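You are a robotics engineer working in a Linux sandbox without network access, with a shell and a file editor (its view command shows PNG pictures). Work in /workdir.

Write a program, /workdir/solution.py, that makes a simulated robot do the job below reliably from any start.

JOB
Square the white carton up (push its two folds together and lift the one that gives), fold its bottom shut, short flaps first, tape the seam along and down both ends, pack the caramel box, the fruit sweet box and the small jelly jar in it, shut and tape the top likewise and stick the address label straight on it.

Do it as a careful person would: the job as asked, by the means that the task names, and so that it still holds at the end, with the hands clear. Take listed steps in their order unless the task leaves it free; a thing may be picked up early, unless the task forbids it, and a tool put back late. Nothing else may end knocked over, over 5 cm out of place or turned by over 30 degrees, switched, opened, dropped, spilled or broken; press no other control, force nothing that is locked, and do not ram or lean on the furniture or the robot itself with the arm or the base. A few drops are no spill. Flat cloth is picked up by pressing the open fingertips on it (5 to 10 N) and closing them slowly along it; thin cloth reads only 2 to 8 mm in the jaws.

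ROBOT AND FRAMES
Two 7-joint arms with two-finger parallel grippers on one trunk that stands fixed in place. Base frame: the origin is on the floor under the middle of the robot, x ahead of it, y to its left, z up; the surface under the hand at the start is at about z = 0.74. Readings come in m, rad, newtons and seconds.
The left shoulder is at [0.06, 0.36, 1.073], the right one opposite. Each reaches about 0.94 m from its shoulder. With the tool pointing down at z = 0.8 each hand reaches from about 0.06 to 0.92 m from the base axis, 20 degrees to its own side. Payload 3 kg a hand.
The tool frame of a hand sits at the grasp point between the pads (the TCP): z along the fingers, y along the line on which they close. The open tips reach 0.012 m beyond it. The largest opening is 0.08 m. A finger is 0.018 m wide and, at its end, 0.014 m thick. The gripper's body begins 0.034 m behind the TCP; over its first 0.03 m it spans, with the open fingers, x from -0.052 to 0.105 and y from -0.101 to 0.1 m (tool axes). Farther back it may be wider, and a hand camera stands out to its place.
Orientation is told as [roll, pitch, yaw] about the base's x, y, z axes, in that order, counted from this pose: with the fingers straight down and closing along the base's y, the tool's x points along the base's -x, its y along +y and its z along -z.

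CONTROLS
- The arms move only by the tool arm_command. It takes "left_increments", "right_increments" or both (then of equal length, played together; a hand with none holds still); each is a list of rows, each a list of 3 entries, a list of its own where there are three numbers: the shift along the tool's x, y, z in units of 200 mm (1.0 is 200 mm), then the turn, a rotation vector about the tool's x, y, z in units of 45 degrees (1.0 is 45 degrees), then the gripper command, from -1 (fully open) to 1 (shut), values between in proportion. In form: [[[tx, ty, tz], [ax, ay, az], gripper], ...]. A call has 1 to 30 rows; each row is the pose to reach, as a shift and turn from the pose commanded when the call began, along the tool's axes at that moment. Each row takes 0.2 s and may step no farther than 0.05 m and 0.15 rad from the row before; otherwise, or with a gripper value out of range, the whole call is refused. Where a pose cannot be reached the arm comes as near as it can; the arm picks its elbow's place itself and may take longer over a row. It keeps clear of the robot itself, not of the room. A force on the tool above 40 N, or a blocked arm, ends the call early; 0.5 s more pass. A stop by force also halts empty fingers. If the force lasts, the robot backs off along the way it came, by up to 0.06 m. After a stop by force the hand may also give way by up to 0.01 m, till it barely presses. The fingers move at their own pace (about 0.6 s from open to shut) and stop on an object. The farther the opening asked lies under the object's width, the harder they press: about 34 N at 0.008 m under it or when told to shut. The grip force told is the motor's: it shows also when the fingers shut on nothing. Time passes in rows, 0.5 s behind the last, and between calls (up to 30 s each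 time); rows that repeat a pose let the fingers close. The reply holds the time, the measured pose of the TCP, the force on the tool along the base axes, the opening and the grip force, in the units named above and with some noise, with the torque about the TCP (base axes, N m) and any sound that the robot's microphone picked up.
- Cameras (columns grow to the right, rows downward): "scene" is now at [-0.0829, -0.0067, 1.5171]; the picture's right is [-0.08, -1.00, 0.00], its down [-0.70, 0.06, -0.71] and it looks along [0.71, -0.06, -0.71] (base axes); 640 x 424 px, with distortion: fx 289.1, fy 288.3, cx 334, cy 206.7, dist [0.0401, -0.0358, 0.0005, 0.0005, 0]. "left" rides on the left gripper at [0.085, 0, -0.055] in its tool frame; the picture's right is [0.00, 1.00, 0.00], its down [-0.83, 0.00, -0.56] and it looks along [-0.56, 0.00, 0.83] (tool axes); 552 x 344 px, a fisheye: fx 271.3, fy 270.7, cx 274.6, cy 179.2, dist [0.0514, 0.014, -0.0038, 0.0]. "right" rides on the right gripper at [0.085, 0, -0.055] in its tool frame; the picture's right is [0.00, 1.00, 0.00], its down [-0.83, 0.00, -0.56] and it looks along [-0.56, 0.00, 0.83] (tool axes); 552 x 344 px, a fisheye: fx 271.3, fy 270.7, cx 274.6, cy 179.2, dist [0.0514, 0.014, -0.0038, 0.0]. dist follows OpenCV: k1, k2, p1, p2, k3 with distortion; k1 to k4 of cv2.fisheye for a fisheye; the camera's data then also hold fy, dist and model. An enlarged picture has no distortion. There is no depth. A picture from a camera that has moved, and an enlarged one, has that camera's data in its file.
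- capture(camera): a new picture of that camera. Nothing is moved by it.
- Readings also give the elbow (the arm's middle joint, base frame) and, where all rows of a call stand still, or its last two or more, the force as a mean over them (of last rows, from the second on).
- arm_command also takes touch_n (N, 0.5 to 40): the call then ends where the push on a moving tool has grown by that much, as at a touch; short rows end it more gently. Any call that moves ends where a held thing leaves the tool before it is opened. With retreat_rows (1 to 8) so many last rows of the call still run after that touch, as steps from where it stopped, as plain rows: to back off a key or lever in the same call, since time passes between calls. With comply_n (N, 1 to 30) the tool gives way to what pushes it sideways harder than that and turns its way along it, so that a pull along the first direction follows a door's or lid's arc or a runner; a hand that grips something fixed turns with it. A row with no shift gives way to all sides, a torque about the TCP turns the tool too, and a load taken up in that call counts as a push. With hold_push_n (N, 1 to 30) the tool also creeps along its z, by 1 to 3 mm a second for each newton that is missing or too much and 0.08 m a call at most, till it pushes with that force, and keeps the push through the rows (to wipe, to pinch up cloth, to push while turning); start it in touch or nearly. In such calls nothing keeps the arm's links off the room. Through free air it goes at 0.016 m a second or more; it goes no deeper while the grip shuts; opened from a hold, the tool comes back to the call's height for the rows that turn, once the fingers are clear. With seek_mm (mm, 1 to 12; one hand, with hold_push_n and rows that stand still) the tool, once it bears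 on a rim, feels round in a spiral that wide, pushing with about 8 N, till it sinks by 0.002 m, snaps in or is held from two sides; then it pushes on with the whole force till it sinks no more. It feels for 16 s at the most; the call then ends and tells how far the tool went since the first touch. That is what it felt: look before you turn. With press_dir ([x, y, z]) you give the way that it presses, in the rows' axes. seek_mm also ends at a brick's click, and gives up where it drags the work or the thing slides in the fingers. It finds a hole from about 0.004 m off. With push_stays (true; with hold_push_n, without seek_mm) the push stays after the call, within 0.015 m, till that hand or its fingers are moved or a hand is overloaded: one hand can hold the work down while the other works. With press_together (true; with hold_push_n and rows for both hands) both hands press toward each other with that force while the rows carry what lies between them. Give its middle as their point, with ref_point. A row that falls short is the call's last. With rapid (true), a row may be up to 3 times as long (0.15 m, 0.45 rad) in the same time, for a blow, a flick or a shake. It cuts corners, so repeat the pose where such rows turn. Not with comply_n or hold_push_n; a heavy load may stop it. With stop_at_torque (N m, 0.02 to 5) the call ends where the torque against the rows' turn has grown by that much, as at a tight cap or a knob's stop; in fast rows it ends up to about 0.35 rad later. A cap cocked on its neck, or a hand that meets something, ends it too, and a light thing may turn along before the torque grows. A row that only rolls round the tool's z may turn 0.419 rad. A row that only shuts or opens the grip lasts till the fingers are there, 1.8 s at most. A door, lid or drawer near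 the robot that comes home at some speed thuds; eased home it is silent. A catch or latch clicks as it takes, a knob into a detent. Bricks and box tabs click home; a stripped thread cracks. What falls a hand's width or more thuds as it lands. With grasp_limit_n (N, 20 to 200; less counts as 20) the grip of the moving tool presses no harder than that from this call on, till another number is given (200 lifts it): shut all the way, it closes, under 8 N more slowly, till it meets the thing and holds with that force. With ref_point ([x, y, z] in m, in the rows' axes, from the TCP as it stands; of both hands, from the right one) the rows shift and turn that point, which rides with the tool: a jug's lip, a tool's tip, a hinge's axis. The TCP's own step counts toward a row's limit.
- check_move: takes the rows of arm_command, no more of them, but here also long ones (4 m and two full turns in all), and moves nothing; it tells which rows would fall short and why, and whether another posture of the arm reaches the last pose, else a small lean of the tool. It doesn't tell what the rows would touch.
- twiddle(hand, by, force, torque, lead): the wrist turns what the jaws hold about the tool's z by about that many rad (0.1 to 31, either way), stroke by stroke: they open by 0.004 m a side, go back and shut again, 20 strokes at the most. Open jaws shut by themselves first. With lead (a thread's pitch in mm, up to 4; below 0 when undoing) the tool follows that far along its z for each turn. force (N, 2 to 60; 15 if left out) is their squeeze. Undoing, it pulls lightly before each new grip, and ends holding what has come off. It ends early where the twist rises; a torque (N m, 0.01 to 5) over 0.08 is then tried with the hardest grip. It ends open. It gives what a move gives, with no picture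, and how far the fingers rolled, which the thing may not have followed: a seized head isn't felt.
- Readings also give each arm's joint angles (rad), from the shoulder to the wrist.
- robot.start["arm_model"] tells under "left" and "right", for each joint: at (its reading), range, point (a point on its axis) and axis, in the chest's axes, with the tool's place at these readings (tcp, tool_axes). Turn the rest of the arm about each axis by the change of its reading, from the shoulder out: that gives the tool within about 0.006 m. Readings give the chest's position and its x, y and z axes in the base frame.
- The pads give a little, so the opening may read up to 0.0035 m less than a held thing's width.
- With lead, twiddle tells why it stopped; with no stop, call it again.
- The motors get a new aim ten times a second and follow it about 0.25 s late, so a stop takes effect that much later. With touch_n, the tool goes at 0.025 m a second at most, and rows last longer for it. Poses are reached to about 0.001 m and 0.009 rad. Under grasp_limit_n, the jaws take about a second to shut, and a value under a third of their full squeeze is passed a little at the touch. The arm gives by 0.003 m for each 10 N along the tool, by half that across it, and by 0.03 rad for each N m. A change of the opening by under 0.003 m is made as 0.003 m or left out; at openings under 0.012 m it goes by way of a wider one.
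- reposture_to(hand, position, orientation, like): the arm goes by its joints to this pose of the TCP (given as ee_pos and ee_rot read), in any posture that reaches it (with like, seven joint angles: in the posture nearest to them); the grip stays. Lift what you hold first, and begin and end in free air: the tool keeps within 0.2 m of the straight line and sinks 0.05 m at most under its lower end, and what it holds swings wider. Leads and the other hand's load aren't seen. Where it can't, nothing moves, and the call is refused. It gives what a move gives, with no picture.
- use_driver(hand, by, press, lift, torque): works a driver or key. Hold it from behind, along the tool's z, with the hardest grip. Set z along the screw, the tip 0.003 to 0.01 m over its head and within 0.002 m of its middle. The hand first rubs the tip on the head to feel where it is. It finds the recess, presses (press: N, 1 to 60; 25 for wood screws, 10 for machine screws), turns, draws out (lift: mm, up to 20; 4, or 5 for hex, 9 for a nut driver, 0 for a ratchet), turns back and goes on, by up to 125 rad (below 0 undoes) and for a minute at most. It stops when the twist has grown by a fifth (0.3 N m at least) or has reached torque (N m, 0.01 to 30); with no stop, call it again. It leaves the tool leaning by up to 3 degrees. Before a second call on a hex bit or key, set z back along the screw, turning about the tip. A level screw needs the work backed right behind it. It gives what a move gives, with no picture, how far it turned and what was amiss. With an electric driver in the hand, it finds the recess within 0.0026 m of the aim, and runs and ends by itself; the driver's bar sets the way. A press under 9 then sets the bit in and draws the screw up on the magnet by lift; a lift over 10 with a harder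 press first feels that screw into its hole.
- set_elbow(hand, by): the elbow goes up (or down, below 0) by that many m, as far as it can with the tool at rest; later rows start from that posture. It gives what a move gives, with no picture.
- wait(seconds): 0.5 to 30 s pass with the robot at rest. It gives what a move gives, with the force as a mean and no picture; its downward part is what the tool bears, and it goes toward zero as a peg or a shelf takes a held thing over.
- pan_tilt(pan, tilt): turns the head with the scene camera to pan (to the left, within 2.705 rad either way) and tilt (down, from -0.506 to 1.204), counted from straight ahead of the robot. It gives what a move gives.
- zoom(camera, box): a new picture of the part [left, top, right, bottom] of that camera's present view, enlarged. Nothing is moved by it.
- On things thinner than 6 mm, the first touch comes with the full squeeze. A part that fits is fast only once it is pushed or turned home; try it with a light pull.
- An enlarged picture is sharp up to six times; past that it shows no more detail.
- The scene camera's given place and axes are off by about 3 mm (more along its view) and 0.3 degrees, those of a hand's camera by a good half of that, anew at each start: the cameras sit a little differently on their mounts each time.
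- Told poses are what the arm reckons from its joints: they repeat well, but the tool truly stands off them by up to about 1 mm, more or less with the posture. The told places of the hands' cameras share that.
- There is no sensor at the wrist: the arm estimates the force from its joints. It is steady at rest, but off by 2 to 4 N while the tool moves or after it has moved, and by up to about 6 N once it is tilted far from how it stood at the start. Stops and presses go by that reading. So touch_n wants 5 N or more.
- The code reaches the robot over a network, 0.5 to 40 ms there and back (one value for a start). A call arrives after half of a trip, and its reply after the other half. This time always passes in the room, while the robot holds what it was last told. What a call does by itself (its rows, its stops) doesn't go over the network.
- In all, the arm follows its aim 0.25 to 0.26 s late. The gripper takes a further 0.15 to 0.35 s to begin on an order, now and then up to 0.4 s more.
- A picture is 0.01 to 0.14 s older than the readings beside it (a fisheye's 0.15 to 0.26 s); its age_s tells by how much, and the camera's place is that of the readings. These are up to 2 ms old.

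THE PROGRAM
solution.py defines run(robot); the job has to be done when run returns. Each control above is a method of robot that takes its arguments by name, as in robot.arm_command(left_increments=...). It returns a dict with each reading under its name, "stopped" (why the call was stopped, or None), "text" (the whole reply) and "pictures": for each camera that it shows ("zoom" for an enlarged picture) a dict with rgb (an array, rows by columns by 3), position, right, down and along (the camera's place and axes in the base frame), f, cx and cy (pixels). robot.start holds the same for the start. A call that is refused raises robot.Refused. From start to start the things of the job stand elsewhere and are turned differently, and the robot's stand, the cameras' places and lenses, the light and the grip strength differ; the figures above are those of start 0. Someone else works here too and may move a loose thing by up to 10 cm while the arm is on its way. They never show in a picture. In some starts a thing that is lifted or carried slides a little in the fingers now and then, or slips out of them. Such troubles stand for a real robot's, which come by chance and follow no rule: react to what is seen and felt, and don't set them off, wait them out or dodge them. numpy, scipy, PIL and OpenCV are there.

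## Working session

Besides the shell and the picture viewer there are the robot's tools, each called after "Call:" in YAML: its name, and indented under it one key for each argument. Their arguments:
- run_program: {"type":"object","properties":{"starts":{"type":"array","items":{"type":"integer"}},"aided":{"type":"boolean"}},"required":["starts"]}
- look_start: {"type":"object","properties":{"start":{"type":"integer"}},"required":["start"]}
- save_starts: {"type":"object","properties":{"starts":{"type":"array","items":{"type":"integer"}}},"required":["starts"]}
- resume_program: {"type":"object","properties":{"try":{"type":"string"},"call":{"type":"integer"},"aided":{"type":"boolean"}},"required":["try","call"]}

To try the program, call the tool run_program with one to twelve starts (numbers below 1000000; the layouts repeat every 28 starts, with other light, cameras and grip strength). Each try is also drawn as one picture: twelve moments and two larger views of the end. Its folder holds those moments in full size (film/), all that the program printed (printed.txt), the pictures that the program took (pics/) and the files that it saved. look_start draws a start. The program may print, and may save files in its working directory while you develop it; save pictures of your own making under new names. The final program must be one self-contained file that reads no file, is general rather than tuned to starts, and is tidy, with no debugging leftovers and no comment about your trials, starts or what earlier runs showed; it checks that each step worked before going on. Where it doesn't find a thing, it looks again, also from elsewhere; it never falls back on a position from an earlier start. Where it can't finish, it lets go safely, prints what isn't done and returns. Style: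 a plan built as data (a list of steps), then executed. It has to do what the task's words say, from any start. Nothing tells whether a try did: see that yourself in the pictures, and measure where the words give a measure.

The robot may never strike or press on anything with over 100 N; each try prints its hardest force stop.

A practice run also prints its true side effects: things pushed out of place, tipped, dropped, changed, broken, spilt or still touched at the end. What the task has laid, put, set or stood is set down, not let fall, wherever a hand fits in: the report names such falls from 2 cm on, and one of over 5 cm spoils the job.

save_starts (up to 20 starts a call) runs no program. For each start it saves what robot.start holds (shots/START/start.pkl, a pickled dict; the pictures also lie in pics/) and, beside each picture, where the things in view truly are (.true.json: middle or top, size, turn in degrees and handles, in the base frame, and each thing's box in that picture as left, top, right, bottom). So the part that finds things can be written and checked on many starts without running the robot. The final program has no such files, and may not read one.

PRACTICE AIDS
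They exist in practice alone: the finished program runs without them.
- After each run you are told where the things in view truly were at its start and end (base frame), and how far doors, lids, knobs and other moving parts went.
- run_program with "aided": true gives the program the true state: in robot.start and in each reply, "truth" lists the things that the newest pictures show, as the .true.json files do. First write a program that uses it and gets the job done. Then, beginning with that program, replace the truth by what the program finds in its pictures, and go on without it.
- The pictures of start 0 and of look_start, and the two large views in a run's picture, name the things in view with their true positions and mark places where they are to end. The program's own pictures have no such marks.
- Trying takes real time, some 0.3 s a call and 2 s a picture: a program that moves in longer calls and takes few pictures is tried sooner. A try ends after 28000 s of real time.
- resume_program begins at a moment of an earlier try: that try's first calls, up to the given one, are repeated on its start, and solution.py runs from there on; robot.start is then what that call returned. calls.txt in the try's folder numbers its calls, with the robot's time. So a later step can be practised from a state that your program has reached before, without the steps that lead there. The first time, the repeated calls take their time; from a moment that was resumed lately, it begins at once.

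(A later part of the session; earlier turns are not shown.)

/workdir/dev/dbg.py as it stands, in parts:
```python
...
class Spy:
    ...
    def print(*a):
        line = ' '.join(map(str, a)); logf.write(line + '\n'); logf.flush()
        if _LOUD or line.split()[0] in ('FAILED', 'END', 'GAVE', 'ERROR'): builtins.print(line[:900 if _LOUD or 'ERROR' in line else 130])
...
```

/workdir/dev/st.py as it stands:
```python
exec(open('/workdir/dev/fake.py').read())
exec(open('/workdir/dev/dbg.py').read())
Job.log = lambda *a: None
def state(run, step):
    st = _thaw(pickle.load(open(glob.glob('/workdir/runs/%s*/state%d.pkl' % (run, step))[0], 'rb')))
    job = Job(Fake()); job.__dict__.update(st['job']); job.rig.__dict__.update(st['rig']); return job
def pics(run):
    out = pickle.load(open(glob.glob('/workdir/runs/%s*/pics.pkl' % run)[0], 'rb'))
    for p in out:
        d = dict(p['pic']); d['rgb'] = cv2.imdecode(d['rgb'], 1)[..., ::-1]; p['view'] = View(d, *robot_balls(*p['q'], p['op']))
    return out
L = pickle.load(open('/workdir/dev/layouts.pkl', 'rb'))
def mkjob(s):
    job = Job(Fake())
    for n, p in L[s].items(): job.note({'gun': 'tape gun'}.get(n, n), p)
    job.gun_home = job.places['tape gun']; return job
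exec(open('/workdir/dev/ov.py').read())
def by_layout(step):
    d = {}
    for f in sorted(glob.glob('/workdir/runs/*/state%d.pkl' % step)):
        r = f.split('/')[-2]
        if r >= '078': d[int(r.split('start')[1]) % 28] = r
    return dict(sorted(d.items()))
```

Call:
run_program:
  starts: [1020,1021,1022,1023,1024,1025,1026,1027,1028,1029,1030,1031]

```text
start 1020: the program ran to its end; ended at 1341 s after 620 calls; force stops 0; side effects: none; picture: runs/113_start1020/film.png
truly, at the start (base frame, m): white carton middle [0.652, 0.291, 0.742], turned -78.0 degrees; caramel box middle [0.473, 0.517, 0.757], turned 18.0 degrees; white carton inside top [0.606, 0.281, 0.828], turned -78.0 degrees; fruit sweet box middle [0.606, 0.634, 0.755], turned -84.0 degrees; small jelly jar middle [0.766, 0.535, 0.769], turned -62.0 degrees; address label middle [0.68, -0.219, 0.815], turned -78.0 degrees; white carton left bottom flap middle [0.555, 0.306, 0.749], turned to 0.0 degrees (shut 90.0, open 0.0); white carton back bottom flap middle [0.594, 0.105, 0.752], turned to 0.0 degrees (shut 90.0, open 0.0); white carton front bottom flap middle [0.558, 0.271, 0.742], turned to 0.0 degrees (shut 90.0, open 0.0); white carton left wall middle [0.645, 0.325, 0.749], turned to 2.0 degrees (shut 90.0, open 0.0)
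truly, at the end (base frame, m): white carton middle [0.666, 0.322, 0.795], turned -53.0 degrees; white carton inside top [0.596, 0.27, 0.748], turned -53.0 degrees; address label middle [0.631, 0.287, 0.85], turned -144.0 degrees; white carton left top flap middle [0.549, 0.333, 0.844], turned to 90.0 degrees (shut 90.0, open 0.0); white carton left wall middle [0.524, 0.368, 0.795], turned to 90.0 degrees (shut 90.0, open 0.0)
truly, parts that move: white carton left bottom flap turns from 90 (shut) to 0 (open) degrees: 0 at the start, 0 to 160.2 on the way, 89.7 at the end; white carton back bottom flap turns from 90 (shut) to 0 (open) degrees: 0 at the start, -2.8 to 90.7 on the way, 90 at the end; white carton front bottom flap turns from 90 (shut) to 0 (open) degrees: 0 at the start, 0 to 90.7 on the way, 90 at the end; white carton left wall turns from 90 (shut) to 0 (open) degrees: 2 at the start, 2 to 135 on the way, 90 at the end; white carton left top flap turns from 90 (shut) to 0 (open) degrees: 0 at the start, 0 to 140.3 on the way, 90 at the end; white carton front top flap turns from 90 (shut) to 0 (open) degrees: 0 at the start, 0 to 90.4 on the way, 90.3 at the end; white carton back top flap turns from 90 (shut) to 0 (open) degrees: 0 at the start, 0 to 90.3 on the way, 90.3 at the end; white carton back wall turns from 90 (shut) to 0 (open) degrees: 178 at the start, 45 to 178 on the way, 90 at the end

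start 1021: the program ran to its end; ended at 1184 s after 542 calls; force stops 0; side effects: none; picture: runs/113_start1021/film.png
truly, at the start (base frame, m): white carton middle [0.695, 0.074, 0.742], turned -89.0 degrees; caramel box middle [0.851, 0.274, 0.757], turned -22.0 degrees; white carton inside top [0.648, 0.074, 0.828], turned -89.0 degrees; fruit sweet box middle [0.661, 0.276, 0.755], turned -18.0 degrees; small jelly jar middle [0.881, 0.178, 0.769], turned 83.0 degrees; address label middle [0.622, -0.432, 0.815], turned -89.0 degrees; white carton left bottom flap middle [0.602, 0.108, 0.749], turned to 0.0 degrees (shut 90.0, open 0.0); white carton back bottom flap middle [0.601, -0.097, 0.752], turned to 0.0 degrees (shut 90.0, open 0.0); white carton right bottom flap middle [0.605, -0.132, 0.745], turned to -0.0 degrees (shut 90.0, open 0.0); white carton left wall middle [0.694, 0.109, 0.749], turned to 2.0 degrees (shut 90.0, open 0.0); white carton front bottom flap middle [0.598, 0.073, 0.742], turned to 0.0 degrees (shut 90.0, open 0.0); white carton back wall middle [0.697, -0.096, 0.752], turned to 178.0 degrees (shut 90.0, open 0.0); white carton left top flap middle [0.787, 0.111, 0.749], turned to 0.0 degrees (shut 90.0, open 0.0); red tape gun middle [0.734, -0.3, 0.769], turned 1.0 degrees; label feeder middle [0.648, -0.431, 0.777], turned -89.0 degrees
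truly, at the end (base frame, m): white carton middle [0.684, 0.15, 0.795], turned -59.0 degrees; white carton inside top [0.61, 0.106, 0.748], turned -59.0 degrees; small jelly jar middle [0.576, 0.068, 0.774], turned -68.0 degrees; address label middle [0.646, 0.125, 0.85], turned -149.0 degrees
truly, parts that move: white carton left bottom flap turns from 90 (shut) to 0 (open) degrees: 0 at the start, 0 to 157.3 on the way, 89.7 at the end; white carton back bottom flap turns from 90 (shut) to 0 (open) degrees: 0 at the start, -2.9 to 90.5 on the way, 90 at the end; white carton right bottom flap turns from 90 (shut) to 0 (open) degrees: -0 at the start, -0 to 155.4 on the way, 89.7 at the end; white carton left wall turns from 90 (shut) to 0 (open) degrees: 2 at the start, 2 to 135 on the way, 89.3 at the end; white carton front bottom flap turns from 90 (shut) to 0 (open) degrees: 0 at the start, 0 to 90.6 on the way, 90 at the end; white carton back wall turns from 90 (shut) to 0 (open) degrees: 178 at the start, 45 to 178 on the way, 90.7 at the end; white carton left top flap turns from 90 (shut) to 0 (open) degrees: 0 at the start, 0 to 154.5 on the way, 94.4 at the end; white carton front top flap turns from 90 (shut) to 0 (open) degrees: 0 at the start, 0 to 90.5 on the way, 90.5 at the end

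start 1022: the program ran to its end; ended at 1131 s after 530 calls; force stops 0; side effects: none; picture: runs/113_start1022/film.png
truly, at the start (base frame, m): white carton middle [0.634, 0.044, 0.742], turned -96.0 degrees; caramel box middle [0.557, 0.226, 0.757], turned 168.0 degrees; white carton inside top [0.587, 0.049, 0.828], turned -96.0 degrees; fruit sweet box middle [0.656, 0.379, 0.755], turned -126.0 degrees; small jelly jar middle [0.831, 0.191, 0.769], turned -71.0 degrees; address label middle [0.503, -0.45, 0.815], turned -96.0 degrees; white carton back wall middle [0.617, -0.125, 0.752], turned to 178.0 degrees (shut 90.0, open 0.0); white carton back bottom flap middle [0.521, -0.115, 0.752], turned to 0.0 degrees (shut 90.0, open 0.0); white carton back top flap middle [0.713, -0.135, 0.752], turned to 0.0 degrees (shut 90.0, open 0.0); red tape gun middle [0.629, -0.332, 0.769], turned -6.0 degrees; white carton front bottom flap middle [0.538, 0.054, 0.742], turned to 0.0 degrees (shut 90.0, open 0.0); white carton left wall middle [0.638, 0.079, 0.749], turned to 2.0 degrees (shut 90.0, open 0.0); white carton left bottom flap middle [0.546, 0.088, 0.749], turned to 0.0 degrees (shut 90.0, open 0.0); white carton front top flap middle [0.73, 0.034, 0.742], turned to 0.0 degrees (shut 90.0, open 0.0); white carton left top flap middle [0.73, 0.069, 0.749], turned to 0.0 degrees (shut 90.0, open 0.0)
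truly, at the end (base frame, m): white carton middle [0.667, 0.111, 0.795], turned -58.0 degrees; caramel box middle [0.637, 0.063, 0.763], turned -147.0 degrees; white carton inside top [0.593, 0.065, 0.748], turned -58.0 degrees; small jelly jar middle [0.563, 0.031, 0.774], turned -158.0 degrees; address label middle [0.63, 0.088, 0.85], turned -150.0 degrees; label feeder middle [0.529, -0.453, 0.777], turned -96.0 degrees
truly, parts that move: white carton back wall turns from 90 (shut) to 0 (open) degrees: 178 at the start, 45 to 178 on the way, 90.5 at the end; white carton back bottom flap turns from 90 (shut) to 0 (open) degrees: 0 at the start, -2.9 to 90.6 on the way, 90 at the end; white carton back top flap turns from 90 (shut) to 0 (open) degrees: 0 at the start, 0 to 90.5 on the way, 90.5 at the end; white carton front bottom flap turns from 90 (shut) to 0 (open) degrees: 0 at the start, 0 to 90.7 on the way, 90 at the end; white carton left wall turns from 90 (shut) to 0 (open) degrees: 2 at the start, 2 to 135 on the way, 89.5 at the end; white carton left bottom flap turns from 90 (shut) to 0 (open) degrees: 0 at the start, 0 to 159.3 on the way, 89.7 at the end; white carton front top flap turns from 90 (shut) to 0 (open) degrees: 0 at the start, -0.3 to 90.5 on the way, 90.5 at the end; white carton left top flap turns from 90 (shut) to 0 (open) degrees: 0 at the start, 0 to 153.5 on the way, 93.8 at the end

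start 1023: the program ran to its end; ended at 1568 s after 769 calls; force stops 0; side effects: none; picture: runs/113_start1023/film.png
truly, at the start (base frame, m): white carton middle [0.72, -0.116, 0.742], turned -99.0 degrees; caramel box middle [0.902, 0.175, 0.757], turned 127.0 degrees; white carton inside top [0.674, -0.109, 0.828], turned -99.0 degrees; fruit sweet box middle [0.751, 0.065, 0.755], turned -163.0 degrees; small jelly jar middle [0.765, 0.22, 0.769], turned -47.0 degrees; address label middle [0.565, -0.603, 0.815], turned -99.0 degrees; white carton back bottom flap middle [0.599, -0.269, 0.752], turned to 0.0 degrees (shut 90.0, open 0.0); white carton right bottom flap middle [0.598, -0.304, 0.745], turned to -0.0 degrees (shut 90.0, open 0.0); white carton back wall middle [0.695, -0.284, 0.752], turned to 178.0 degrees (shut 90.0, open 0.0); white carton front bottom flap middle [0.625, -0.101, 0.742], turned to 0.0 degrees (shut 90.0, open 0.0); white carton left bottom flap middle [0.634, -0.067, 0.749], turned to 0.0 degrees (shut 90.0, open 0.0)
truly, at the end (base frame, m): white carton middle [0.746, 0.081, 0.795], turned -57.0 degrees; address label middle [0.71, 0.057, 0.85], turned 32.0 degrees
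truly, parts that move: white carton back bottom flap turns from 90 (shut) to 0 (open) degrees: 0 at the start, -2.7 to 90.5 on the way, 90.1 at the end; white carton right bottom flap turns from 90 (shut) to 0 (open) degrees: -0 at the start, -0 to 155.3 on the way, 89.7 at the end; white carton back wall turns from 90 (shut) to 0 (open) degrees: 178 at the start, 45 to 178 on the way, 90.6 at the end; white carton front bottom flap turns from 90 (shut) to 0 (open) degrees: 0 at the start, 0 to 90.6 on the way, 90.1 at the end; white carton left bottom flap turns from 90 (shut) to 0 (open) degrees: 0 at the start, 0 to 157.7 on the way, 89.9 at the end; white carton left wall turns from 90 (shut) to 0 (open) degrees: 2 at the start, 2 to 135 on the way, 89.4 at the end; white carton left top flap turns from 90 (shut) to 0 (open) degrees: 0 at the start, 0 to 155.3 on the way, 95 at the end; white carton front top flap turns from 90 (shut) to 0 (open) degrees: 0 at the start, -0.4 to 90.5 on the way, 90.5 at the end
Could not pack the fruit sweet box: the left arm was stopped on its way.
Could not pack the fruit sweet box: the fruit sweet box cannot be gripped.

start 1024: the program ran to its end; ended at 1184 s after 563 calls; force stops 0; side effects: none; picture: runs/113_start1024/film.png
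truly, at the start (base frame, m): white carton middle [0.674, -0.095, 0.742], turned -90.0 degrees; caramel box middle [0.665, 0.131, 0.757], turned -117.0 degrees; white carton inside top [0.627, -0.095, 0.828], turned -90.0 degrees; fruit sweet box middle [0.738, 0.254, 0.755], turned 140.0 degrees; small jelly jar middle [0.866, 0.185, 0.769], turned -28.0 degrees; address label middle [0.528, -0.629, 0.815], turned -109.0 degrees; white carton back bottom flap middle [0.577, -0.265, 0.752], turned to 0.0 degrees (shut 90.0, open 0.0); white carton right bottom flap middle [0.581, -0.3, 0.745], turned to -0.0 degrees (shut 90.0, open 0.0); white carton back wall middle [0.674, -0.265, 0.752], turned to 178.0 degrees (shut 90.0, open 0.0); white carton front bottom flap middle [0.577, -0.095, 0.742], turned to 0.0 degrees (shut 90.0, open 0.0); red tape gun middle [0.663, -0.453, 0.769], turned -21.0 degrees; white carton left bottom flap middle [0.581, -0.06, 0.749], turned to 0.0 degrees (shut 90.0, open 0.0); white carton left wall middle [0.674, -0.06, 0.749], turned to 2.0 degrees (shut 90.0, open 0.0)
truly, at the end (base frame, m): white carton middle [0.65, 0.084, 0.795], turned -54.0 degrees; caramel box middle [0.625, 0.033, 0.763], turned 37.0 degrees; address label middle [0.61, 0.052, 0.85], turned -145.0 degrees
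truly, parts that move: white carton back bottom flap turns from 90 (shut) to 0 (open) degrees: 0 at the start, -2.7 to 90.4 on the way, 90.1 at the end; white carton right bottom flap turns from 90 (shut) to 0 (open) degrees: -0 at the start, -0 to 153.3 on the way, 89.7 at the end; white carton back wall turns from 90 (shut) to 0 (open) degrees: 178 at the start, 45 to 178 on the way, 91.2 at the end; white carton front bottom flap turns from 90 (shut) to 0 (open) degrees: 0 at the start, 0 to 90.5 on the way, 90.1 at the end; white carton left bottom flap turns from 90 (shut) to 0 (open) degrees: 0 at the start, 0 to 156.8 on the way, 89.9 at the end; white carton left wall turns from 90 (shut) to 0 (open) degrees: 2 at the start, 2 to 135 on the way, 88.8 at the end; white carton left top flap turns from 90 (shut) to 0 (open) degrees: 0 at the start, 0 to 154.3 on the way, 94.2 at the end; white carton front top flap turns from 90 (shut) to 0 (open) degrees: 0 at the start, 0 to 90.5 on the way, 90.4 at the end
Could not pack the fruit sweet box: the left arm finds no way there.

start 1025: the program ran to its end; ended at 1235 s after 553 calls; force stops 0; side effects: none; picture: runs/113_start1025/film.png
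truly, at the start (base frame, m): white carton middle [0.686, -0.137, 0.742], turned -103.0 degrees; caramel box middle [0.67, 0.121, 0.757], turned 141.0 degrees; white carton inside top [0.64, -0.127, 0.828], turned -103.0 degrees; fruit sweet box middle [0.848, 0.104, 0.755], turned -26.0 degrees; small jelly jar middle [0.922, 0.194, 0.769], turned -104.0 degrees; address label middle [0.652, -0.645, 0.815], turned -93.0 degrees; white carton back bottom flap middle [0.554, -0.282, 0.752], turned to 0.0 degrees (shut 90.0, open 0.0); white carton back wall middle [0.648, -0.303, 0.752], turned to 178.0 degrees (shut 90.0, open 0.0); white carton left bottom flap middle [0.603, -0.083, 0.749], turned to 0.0 degrees (shut 90.0, open 0.0); white carton front bottom flap middle [0.592, -0.116, 0.742], turned to 0.0 degrees (shut 90.0, open 0.0); white carton left wall middle [0.693, -0.103, 0.749], turned to 2.0 degrees (shut 90.0, open 0.0); white carton back top flap middle [0.742, -0.324, 0.752], turned to 0.0 degrees (shut 90.0, open 0.0); white carton left top flap middle [0.784, -0.123, 0.749], turned to 0.0 degrees (shut 90.0, open 0.0)
truly, at the end (base frame, m): white carton middle [0.756, 0.108, 0.795], turned -55.0 degrees; address label middle [0.721, 0.077, 0.85], turned -146.0 degrees
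truly, parts that move: white carton back bottom flap turns from 90 (shut) to 0 (open) degrees: 0 at the start, -2.6 to 90.4 on the way, 90 at the end; white carton back wall turns from 90 (shut) to 0 (open) degrees: 178 at the start, 45 to 178 on the way, 92.3 at the end; white carton left bottom flap turns from 90 (shut) to 0 (open) degrees: 0 at the start, 0 to 157.5 on the way, 89.7 at the end; white carton front bottom flap turns from 90 (shut) to 0 (open) degrees: 0 at the start, 0 to 90.4 on the way, 90 at the end; white carton left wall turns from 90 (shut) to 0 (open) degrees: 2 at the start, 2 to 135 on the way, 87.7 at the end; white carton back top flap turns from 90 (shut) to 0 (open) degrees: 0 at the start, -0.2 to 90.4 on the way, 90.3 at the end; white carton left top flap turns from 90 (shut) to 0 (open) degrees: 0 at the start, 0 to 156.8 on the way, 95.8 at the end; white carton front top flap turns from 90 (shut) to 0 (open) degrees: 0 at the start, 0 to 90.4 on the way, 90.4 at the end

start 1026: the program ran to its end; ended at 1363 s after 624 calls; force stops 0; side effects: none; picture: runs/113_start1026/film.png
truly, at the start (base frame, m): caramel box middle [0.697, 0.353, 0.757], turned -118.0 degrees; white carton inside top [0.689, 0.139, 0.828], turned -96.0 degrees; fruit sweet box middle [0.896, 0.425, 0.755], turned 118.0 degrees; small jelly jar middle [0.893, 0.278, 0.769], turned -84.0 degrees; address label middle [0.577, -0.408, 0.815], turned -92.0 degrees; white carton back bottom flap middle [0.622, -0.025, 0.752], turned to 0.0 degrees (shut 90.0, open 0.0); red tape gun middle [0.728, -0.261, 0.769], turned -11.0 degrees; white carton back wall middle [0.718, -0.035, 0.752], turned to 178.0 degrees (shut 90.0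, open 0.0); label feeder middle [0.603, -0.409, 0.777], turned -92.0 degrees; white carton left bottom flap middle [0.648, 0.179, 0.749], turned to 0.0 degrees (shut 90.0, open 0.0); white carton back top flap middle [0.814, -0.045, 0.752], turned to 0.0 degrees (shut 90.0, open 0.0); white carton front bottom flap middle [0.64, 0.144, 0.742], turned to 0.0 degrees (shut 90.0, open 0.0); white carton left wall middle [0.74, 0.169, 0.749], turned to 2.0 degrees (shut 90.0, open 0.0)
truly, at the end (base frame, m): white carton middle [0.753, 0.141, 0.795], turned -55.0 degrees; white carton inside top [0.682, 0.091, 0.748], turned -55.0 degrees; small jelly jar middle [0.656, 0.05, 0.774], turned 163.0 degrees; address label middle [0.719, 0.113, 0.851], turned -146.0 degrees
truly, parts that move: white carton back bottom flap turns from 90 (shut) to 0 (open) degrees: 0 at the start, -3 to 90.3 on the way, 90 at the end; white carton back wall turns from 90 (shut) to 0 (open) degrees: 178 at the start, 45 to 178 on the way, 92.3 at the end; white carton left bottom flap turns from 90 (shut) to 0 (open) degrees: 0 at the start, 0 to 159.2 on the way, 89.7 at the end; white carton back top flap turns from 90 (shut) to 0 (open) degrees: 0 at the start, -0.4 to 90.4 on the way, 90.3 at the end; white carton front bottom flap turns from 90 (shut) to 0 (open) degrees: 0 at the start, -0.7 to 90.4 on the way, 90 at the end; white carton left wall turns from 90 (shut) to 0 (open) degrees: 2 at the start, 2 to 135 on the way, 87.7 at the end; white carton left top flap turns from 90 (shut) to 0 (open) degrees: 0 at the start, 0 to 155.4 on the way, 95 at the end; white carton front top flap turns from 90 (shut) to 0 (open) degrees: 0 at the start, -0.3 to 90.4 on the way, 90.4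 at the end
Could not tape the bottom: the tape gun has slid in the fingers.

start 1027: the program ran to its end; ended at 1097 s after 517 calls; force stops 0; side effects: none; picture: runs/113_start1027/film.png
truly, at the start (base frame, m): white carton middle [0.699, 0.107, 0.742], turned -84.0 degrees; caramel box middle [0.591, 0.308, 0.757], turned -56.0 degrees; white carton inside top [0.652, 0.102, 0.828], turned -84.0 degrees; fruit sweet box middle [0.707, 0.446, 0.755], turned 113.0 degrees; small jelly jar middle [0.84, 0.342, 0.769], turned -7.0 degrees; address label middle [0.674, -0.404, 0.815], turned -84.0 degrees; white carton back bottom flap middle [0.622, -0.072, 0.752], turned to 0.0 degrees (shut 90.0, open 0.0); white carton right bottom flap middle [0.629, -0.107, 0.745], turned to -0.0 degrees (shut 90.0, open 0.0); white carton back wall middle [0.718, -0.062, 0.752], turned to 178.0 degrees (shut 90.0, open 0.0); white carton front bottom flap middle [0.603, 0.096, 0.742], turned to 0.0 degrees (shut 90.0, open 0.0); white carton left bottom flap middle [0.604, 0.132, 0.749], turned to 0.0 degrees (shut 90.0, open 0.0); white carton left wall middle [0.695, 0.142, 0.749], turned to 2.0 degrees (shut 90.0, open 0.0); white carton back top flap middle [0.813, -0.052, 0.752], turned to 0.0 degrees (shut 90.0, open 0.0); red tape gun middle [0.773, -0.262, 0.769], turned 6.0 degrees
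truly, at the end (base frame, m): white carton middle [0.682, 0.164, 0.795], turned -54.0 degrees; white carton inside top [0.612, 0.112, 0.748], turned -54.0 degrees; address label middle [0.648, 0.133, 0.85], turned -144.0 degrees
truly, parts that move: white carton back bottom flap turns from 90 (shut) to 0 (open) degrees: 0 at the start, -2.8 to 90.5 on the way, 90 at the end; white carton right bottom flap turns from 90 (shut) to 0 (open) degrees: -0 at the start, -0 to 154.2 on the way, 89.7 at the end; white carton back wall turns from 90 (shut) to 0 (open) degrees: 178 at the start, 45 to 178 on the way, 90.6 at the end; white carton front bottom flap turns from 90 (shut) to 0 (open) degrees: 0 at the start, 0 to 90.5 on the way, 90 at the end; white carton left bottom flap turns from 90 (shut) to 0 (open) degrees: 0 at the start, 0 to 155.3 on the way, 89.7 at the end; white carton left wall turns from 90 (shut) to 0 (open) degrees: 2 at the start, 2 to 135 on the way, 89.4 at the end; white carton back top flap turns from 90 (shut) to 0 (open) degrees: 0 at the start, 0 to 90.5 on the way, 90.5 at the end; white carton left top flap turns from 90 (shut) to 0 (open) degrees: 0 at the start, 0 to 155.9 on the way, 95.3 at the end

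start 1028: the program ran to its end; ended at 1145 s after 526 calls; force stops 0; side effects: none; picture: runs/113_start1028/film.png
truly, at the start (base frame, m): white carton middle [0.556, -0.059, 0.742], turned -78.0 degrees; caramel box middle [0.693, 0.192, 0.757], turned 68.0 degrees; white carton inside top [0.51, -0.068, 0.828], turned -78.0 degrees; fruit sweet box middle [0.559, 0.241, 0.755], turned 117.0 degrees; small jelly jar middle [0.862, 0.005, 0.769], turned 155.0 degrees; address label middle [0.476, -0.594, 0.815], turned -94.0 degrees; white carton back bottom flap middle [0.496, -0.244, 0.752], turned to 0.0 degrees (shut 90.0, open 0.0); white carton back wall middle [0.59, -0.225, 0.752], turned to 178.0 degrees (shut 90.0, open 0.0); white carton front bottom flap middle [0.462, -0.078, 0.742], turned to 0.0 degrees (shut 90.0, open 0.0); white carton left top flap middle [0.64, -0.006, 0.749], turned to 0.0 degrees (shut 90.0, open 0.0); white carton left bottom flap middle [0.459, -0.043, 0.749], turned to 0.0 degrees (shut 90.0, open 0.0); white carton left wall middle [0.549, -0.024, 0.749], turned to 2.0 degrees (shut 90.0, open 0.0); white carton front top flap middle [0.651, -0.039, 0.742], turned to 0.0 degrees (shut 90.0, open 0.0); white carton back top flap middle [0.685, -0.206, 0.752], turned to 0.0 degrees (shut 90.0, open 0.0)
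truly, at the end (base frame, m): white carton middle [0.649, 0.09, 0.795], turned -60.0 degrees; caramel box middle [0.619, 0.041, 0.763], turned -148.0 degrees; address label middle [0.615, 0.067, 0.85], turned 30.0 degrees; label feeder middle [0.502, -0.596, 0.777], turned -94.0 degrees
truly, parts that move: white carton back bottom flap turns from 90 (shut) to 0 (open) degrees: 0 at the start, -2.6 to 90.5 on the way, 90.1 at the end; white carton back wall turns from 90 (shut) to 0 (open) degrees: 178 at the start, 45 to 178 on the way, 91.2 at the end; white carton front bottom flap turns from 90 (shut) to 0 (open) degrees: 0 at the start, 0 to 90.5 on the way, 90.1 at the end; white carton left top flap turns from 90 (shut) to 0 (open) degrees: 0 at the start, 0 to 156 on the way, 95.4 at the end; white carton left bottom flap turns from 90 (shut) to 0 (open) degrees: 0 at the start, 0 to 153.9 on the way, 89.9 at the end; white carton left wall turns from 90 (shut) to 0 (open) degrees: 2 at the start, 2 to 135 on the way, 88.8 at the end; white carton front top flap turns from 90 (shut) to 0 (open) degrees: 0 at the start, 0 to 90.5 on the way, 90.5 at the end; white carton back top flap turns from 90 (shut) to 0 (open) degrees: 0 at the start, -0.1 to 90.6 on the way, 90.5 at the end

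start 1029: the program ran to its end; ended at 1321 s after 619 calls; force stops 0; side effects: none; picture: runs/113_start1029/film.png
truly, at the start (base frame, m): white carton middle [0.651, 0.255, 0.742], turned -82.0 degrees; caramel box middle [0.534, 0.572, 0.757], turned -90.0 degrees; white carton inside top [0.604, 0.248, 0.828], turned -82.0 degrees; fruit sweet box middle [0.62, 0.538, 0.755], turned -88.0 degrees; small jelly jar middle [0.79, 0.567, 0.769], turned -44.0 degrees; address label middle [0.646, -0.257, 0.815], turned -82.0 degrees; white carton back bottom flap middle [0.58, 0.073, 0.752], turned to 0.0 degrees (shut 90.0, open 0.0); white carton right bottom flap middle [0.589, 0.038, 0.745], turned to -0.0 degrees (shut 90.0, open 0.0); white carton left bottom flap middle [0.554, 0.276, 0.749], turned to 0.0 degrees (shut 90.0, open 0.0); white carton back wall middle [0.676, 0.087, 0.752], turned to 178.0 degrees (shut 90.0, open 0.0); white carton front bottom flap middle [0.555, 0.241, 0.742], turned to 0.0 degrees (shut 90.0, open 0.0); white carton left wall middle [0.646, 0.289, 0.749], turned to 2.0 degrees (shut 90.0, open 0.0); red tape gun middle [0.739, -0.111, 0.769], turned 8.0 degrees
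truly, at the end (base frame, m): white carton middle [0.64, 0.28, 0.795], turned -52.0 degrees; white carton inside top [0.571, 0.226, 0.748], turned -52.0 degrees; address label middle [0.604, 0.25, 0.85], turned -142.0 degrees; white carton left top flap middle [0.521, 0.289, 0.841], turned to 94.5 degrees (shut 90.0, open 0.0); white carton left wall middle [0.495, 0.324, 0.795], turned to 91.0 degrees (shut 90.0, open 0.0)
truly, parts that move: white carton back bottom flap turns from 90 (shut) to 0 (open) degrees: 0 at the start, -2.8 to 90.5 on the way, 90 at the end; white carton right bottom flap turns from 90 (shut) to 0 (open) degrees: -0 at the start, -0 to 153.2 on the way, 89.7 at the end; white carton left bottom flap turns from 90 (shut) to 0 (open) degrees: 0 at the start, 0 to 157.3 on the way, 89.7 at the end; white carton back wall turns from 90 (shut) to 0 (open) degrees: 178 at the start, 45 to 178 on the way, 89 at the end; white carton front bottom flap turns from 90 (shut) to 0 (open) degrees: 0 at the start, 0 to 90.5 on the way, 90 at the end; white carton left wall turns from 90 (shut) to 0 (open) degrees: 2 at the start, 2 to 135 on the way, 91 at the end; white carton left top flap turns from 90 (shut) to 0 (open) degrees: 0 at the start, 0 to 155 on the way, 94.5 at the end; white carton front top flap turns from 90 (shut) to 0 (open) degrees: 0 at the start, -0.1 to 90.5 on the way, 90.4 at the end

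start 1030: the program ran to its end; ended at 1238 s after 570 calls; force stops 1, the hardest at 40 N; side effects: none; picture: runs/113_start1030/film.png
truly, at the start (base frame, m): caramel box middle [0.63, 0.377, 0.757], turned -150.0 degrees; white carton inside top [0.628, 0.041, 0.828], turned -99.0 degrees; fruit sweet box middle [0.908, 0.171, 0.755], turned 103.0 degrees; small jelly jar middle [0.789, 0.225, 0.769], turned 2.0 degrees; address label middle [0.52, -0.453, 0.815], turned -99.0 degrees; white carton back bottom flap middle [0.554, -0.12, 0.752], turned to 0.0 degrees (shut 90.0, open 0.0); white carton back wall middle [0.649, -0.134, 0.752], turned to 178.0 degrees (shut 90.0, open 0.0); white carton left bottom flap middle [0.588, 0.082, 0.749], turned to 0.0 degrees (shut 90.0, open 0.0); white carton front bottom flap middle [0.579, 0.048, 0.742], turned to 0.0 degrees (shut 90.0, open 0.0); white carton back top flap middle [0.744, -0.149, 0.752], turned to 0.0 degrees (shut 90.0, open 0.0); red tape gun middle [0.652, -0.342, 0.769], turned -9.0 degrees; white carton left wall middle [0.68, 0.069, 0.749], turned to 2.0 degrees (shut 90.0, open 0.0); white carton front top flap middle [0.77, 0.019, 0.742], turned to 0.0 degrees (shut 90.0, open 0.0); white carton left top flap middle [0.771, 0.055, 0.749], turned to 0.0 degrees (shut 90.0, open 0.0); label feeder middle [0.545, -0.457, 0.777], turned -99.0 degrees
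truly, at the end (base frame, m): white carton middle [0.678, 0.106, 0.795], turned -58.0 degrees; white carton inside top [0.604, 0.059, 0.748], turned -58.0 degrees; fruit sweet box middle [0.569, 0.078, 0.762], turned 33.0 degrees; address label middle [0.638, 0.078, 0.85], turned -148.0 degrees
truly, parts that move: white carton back bottom flap turns from 90 (shut) to 0 (open) degrees: 0 at the start, -2.9 to 90.6 on the way, 90 at the end; white carton back wall turns from 90 (shut) to 0 (open) degrees: 178 at the start, 45 to 178 on the way, 90 at the end; white carton left bottom flap turns from 90 (shut) to 0 (open) degrees: 0 at the start, 0 to 156.3 on the way, 89.7 at the end; white carton front bottom flap turns from 90 (shut) to 0 (open) degrees: 0 at the start, 0 to 90.6 on the way, 90 at the end; white carton back top flap turns from 90 (shut) to 0 (open) degrees: 0 at the start, 0 to 90.7 on the way, 90.6 at the end; white carton left wall turns from 90 (shut) to 0 (open) degrees: 2 at the start, 2 to 135 on the way, 90 at the end; white carton front top flap turns from 90 (shut) to 0 (open) degrees: 0 at the start, -0.3 to 90.7 on the way, 90.6 at the end; white carton left top flap turns from 90 (shut) to 0 (open) degrees: 0 at the start, 0 to 155.6 on the way, 95.9 at the end

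start 1031: the program ran to its end; ended at 1205 s after 572 calls; force stops 0; side effects: none; picture: runs/113_start1031/film.png
truly, at the start (base frame, m): white carton middle [0.632, 0.153, 0.742], turned -80.0 degrees; caramel box middle [0.644, 0.352, 0.757], turned -37.0 degrees; white carton inside top [0.586, 0.144, 0.828], turned -80.0 degrees; fruit sweet box middle [0.562, 0.468, 0.755], turned 99.0 degrees; small jelly jar middle [0.737, 0.413, 0.769], turned -138.0 degrees; address label middle [0.741, -0.358, 0.815], turned -100.0 degrees; white carton left bottom flap middle [0.535, 0.171, 0.749], turned to 0.0 degrees (shut 90.0, open 0.0); white carton back bottom flap middle [0.569, -0.032, 0.752], turned to 0.0 degrees (shut 90.0, open 0.0); white carton front bottom flap middle [0.538, 0.135, 0.742], turned to 0.0 degrees (shut 90.0, open 0.0); white carton left wall middle [0.626, 0.187, 0.749], turned to 2.0 degrees (shut 90.0, open 0.0); white carton back wall middle [0.663, -0.014, 0.752], turned to 178.0 degrees (shut 90.0, open 0.0)
truly, at the end (base frame, m): white carton middle [0.676, 0.151, 0.795], turned -59.0 degrees; white carton inside top [0.602, 0.106, 0.748], turned -59.0 degrees; address label middle [0.636, 0.123, 0.85], turned -149.0 degrees
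truly, parts that move: white carton left bottom flap turns from 90 (shut) to 0 (open) degrees: 0 at the start, 0 to 149 on the way, 89.7 at the end; white carton back bottom flap turns from 90 (shut) to 0 (open) degrees: 0 at the start, -2.8 to 90.4 on the way, 90 at the end; white carton front bottom flap turns from 90 (shut) to 0 (open) degrees: 0 at the start, 0 to 90.3 on the way, 90 at the end; white carton left wall turns from 90 (shut) to 0 (open) degrees: 2 at the start, 2 to 135 on the way, 88.1 at the end; white carton back wall turns from 90 (shut) to 0 (open) degrees: 178 at the start, 45 to 178 on the way, 91.9 at the end; white carton left top flap turns from 90 (shut) to 0 (open) degrees: 0 at the start, 0 to 154.9 on the way, 94.6 at the end; white carton front top flap turns from 90 (shut) to 0 (open) degrees: 0 at the start, -0.2 to 90.4 on the way, 90.4 at the end; white carton back top flap turns from 90 (shut) to 0 (open) degrees: 0 at the start, 0 to 90.5 on the way, 90.4 at the end
Could not set the goods aside: the left arm was stopped on its way.
```

```bash
cd /workdir; ls runs/113_start1020 runs/113_start1020/film; ls runs/113_start1020/pics | grep png | tr '\n' ' '; cat dev/tp.py; python3 -c "
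from PIL import Image
print(Image.open('runs/113_start1020/film.png').size)"; cat runs/113_start10*/printed.txt
```

```text
runs/113_start1020:
calls.txt
film
film.png
pics
printed.txt
solution.py

runs/113_start1020/film:
00_0s.png
01_71s.png
02_109s.png
03_175s.png
04_277s.png
05_396s.png
06_558s.png
07_710s.png
08_881s.png
09_1007s.png
10_1126s.png
11_1341s.png
000_left.png 000_right.png 000_scene.png 006_scene.png 007_zoom.png 008_zoom.png 009_scene.png 010_zoom.png 011_zoom.png 015_left.png 017_left.png 020_left.png 028_left.png 047_left.png 067_left.png 076_left.png 084_left.png 093_right.png 101_right.png 105_right.png 128_left.png 136_left.png 138_left.png 146_left.png 153_left.png 154_right.png 187_left.png 188_right.png 214_left.png 215_right.png 222_left.png 223_right.png 224_scene.png 235_left.png 236_right.png 247_left.png 248_right.png 249_scene.png 260_right.png 269_left.png 276_left.png 277_scene.png 278_right.png 323_left.png 324_right.png 327_left.png 330_right.png 335_left.png 336_right.png 346_left.png 347_right.png 348_scene.png 366_left.png 367_right.png 371_left.png 379_right.png 386_left.png 397_left.png 407_right.png 413_left.png 423_left.png 433_right.png 437_left.png 449_left.png 450_right.png 457_left.png 458_right.png 459_scene.png 469_left.png 470_right.png 479_left.png 480_right.png 481_scene.png 492_right.png 501_left.png 510_left.png 511_scene.png 512_right.png 560_left.png 561_right.png 563_left.png 566_right.png 574_right.png 582_left.png 616_left.png 617_right.png 620_left.png 621_right.png 639_left.png 640_right.png 647_right.png 664_right.png 671_right.png exec(open('/workdir/dev/st.py').read())
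import sys
# unrolled tape pictures: left wall | top | right wall
rows=[]
for run in sys.argv[1:]:
    P=[p for p in pics(run) if p['tag'].startswith('check the') and 'tape' in p['tag'] and p['cam']!='scene']
    cur=[]
    for p in P:
        c=ctrue(p['T']); yaw=heading(c[1][:,0])%180-180; carton=Carton((*c[0][:2],yaw),BOTTOM_UP if 'bottom' in p['tag'] else UPRIGHT,90,90)
        v=p['view']; s=SIDE[p['cam']]
        if v.eye[2]-carton.pose.p[2]>0.22: continue
        a=np.arange(0,0.21,0.001); w=np.arange(-0.05,0.05,0.001)
        pts=carton.pose.p+s*np.minimum(a,LONG+CARD)[None,:,None]*carton.u-np.maximum(0,a-LONG-CARD)[None,:,None]*Z-w[:,None,None]*carton.w
        im=np.ascontiguousarray(np.nan_to_num(v.colours(pts))[...,::-1].astype(np.uint8))
        for d in (0,30,50): cv2.line(im,(123+d,0),(123+d,12),(255,0,0),1)
        im=np.ascontiguousarray(im[:,::s]); cv2.putText(im,'%s %s'%(run[-2:],p['tag'][10:13]),(80,96),0,0.4,(0,0,255))
        if s<0 and len(rows)%2: rows.append(im*0)
        rows.append(im)
grid(rows,min(len(rows),4),210,100)
(1280, 1000)
Could not pack the fruit sweet box: the left arm was stopped on its way.
Could not pack the fruit sweet box: the fruit sweet box cannot be gripped.
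Could not pack the fruit sweet box: the left arm finds no way there.
Could not tape the bottom: the tape gun has slid in the fingers.
Could not set the goods aside: the left arm was stopped on its way.
```

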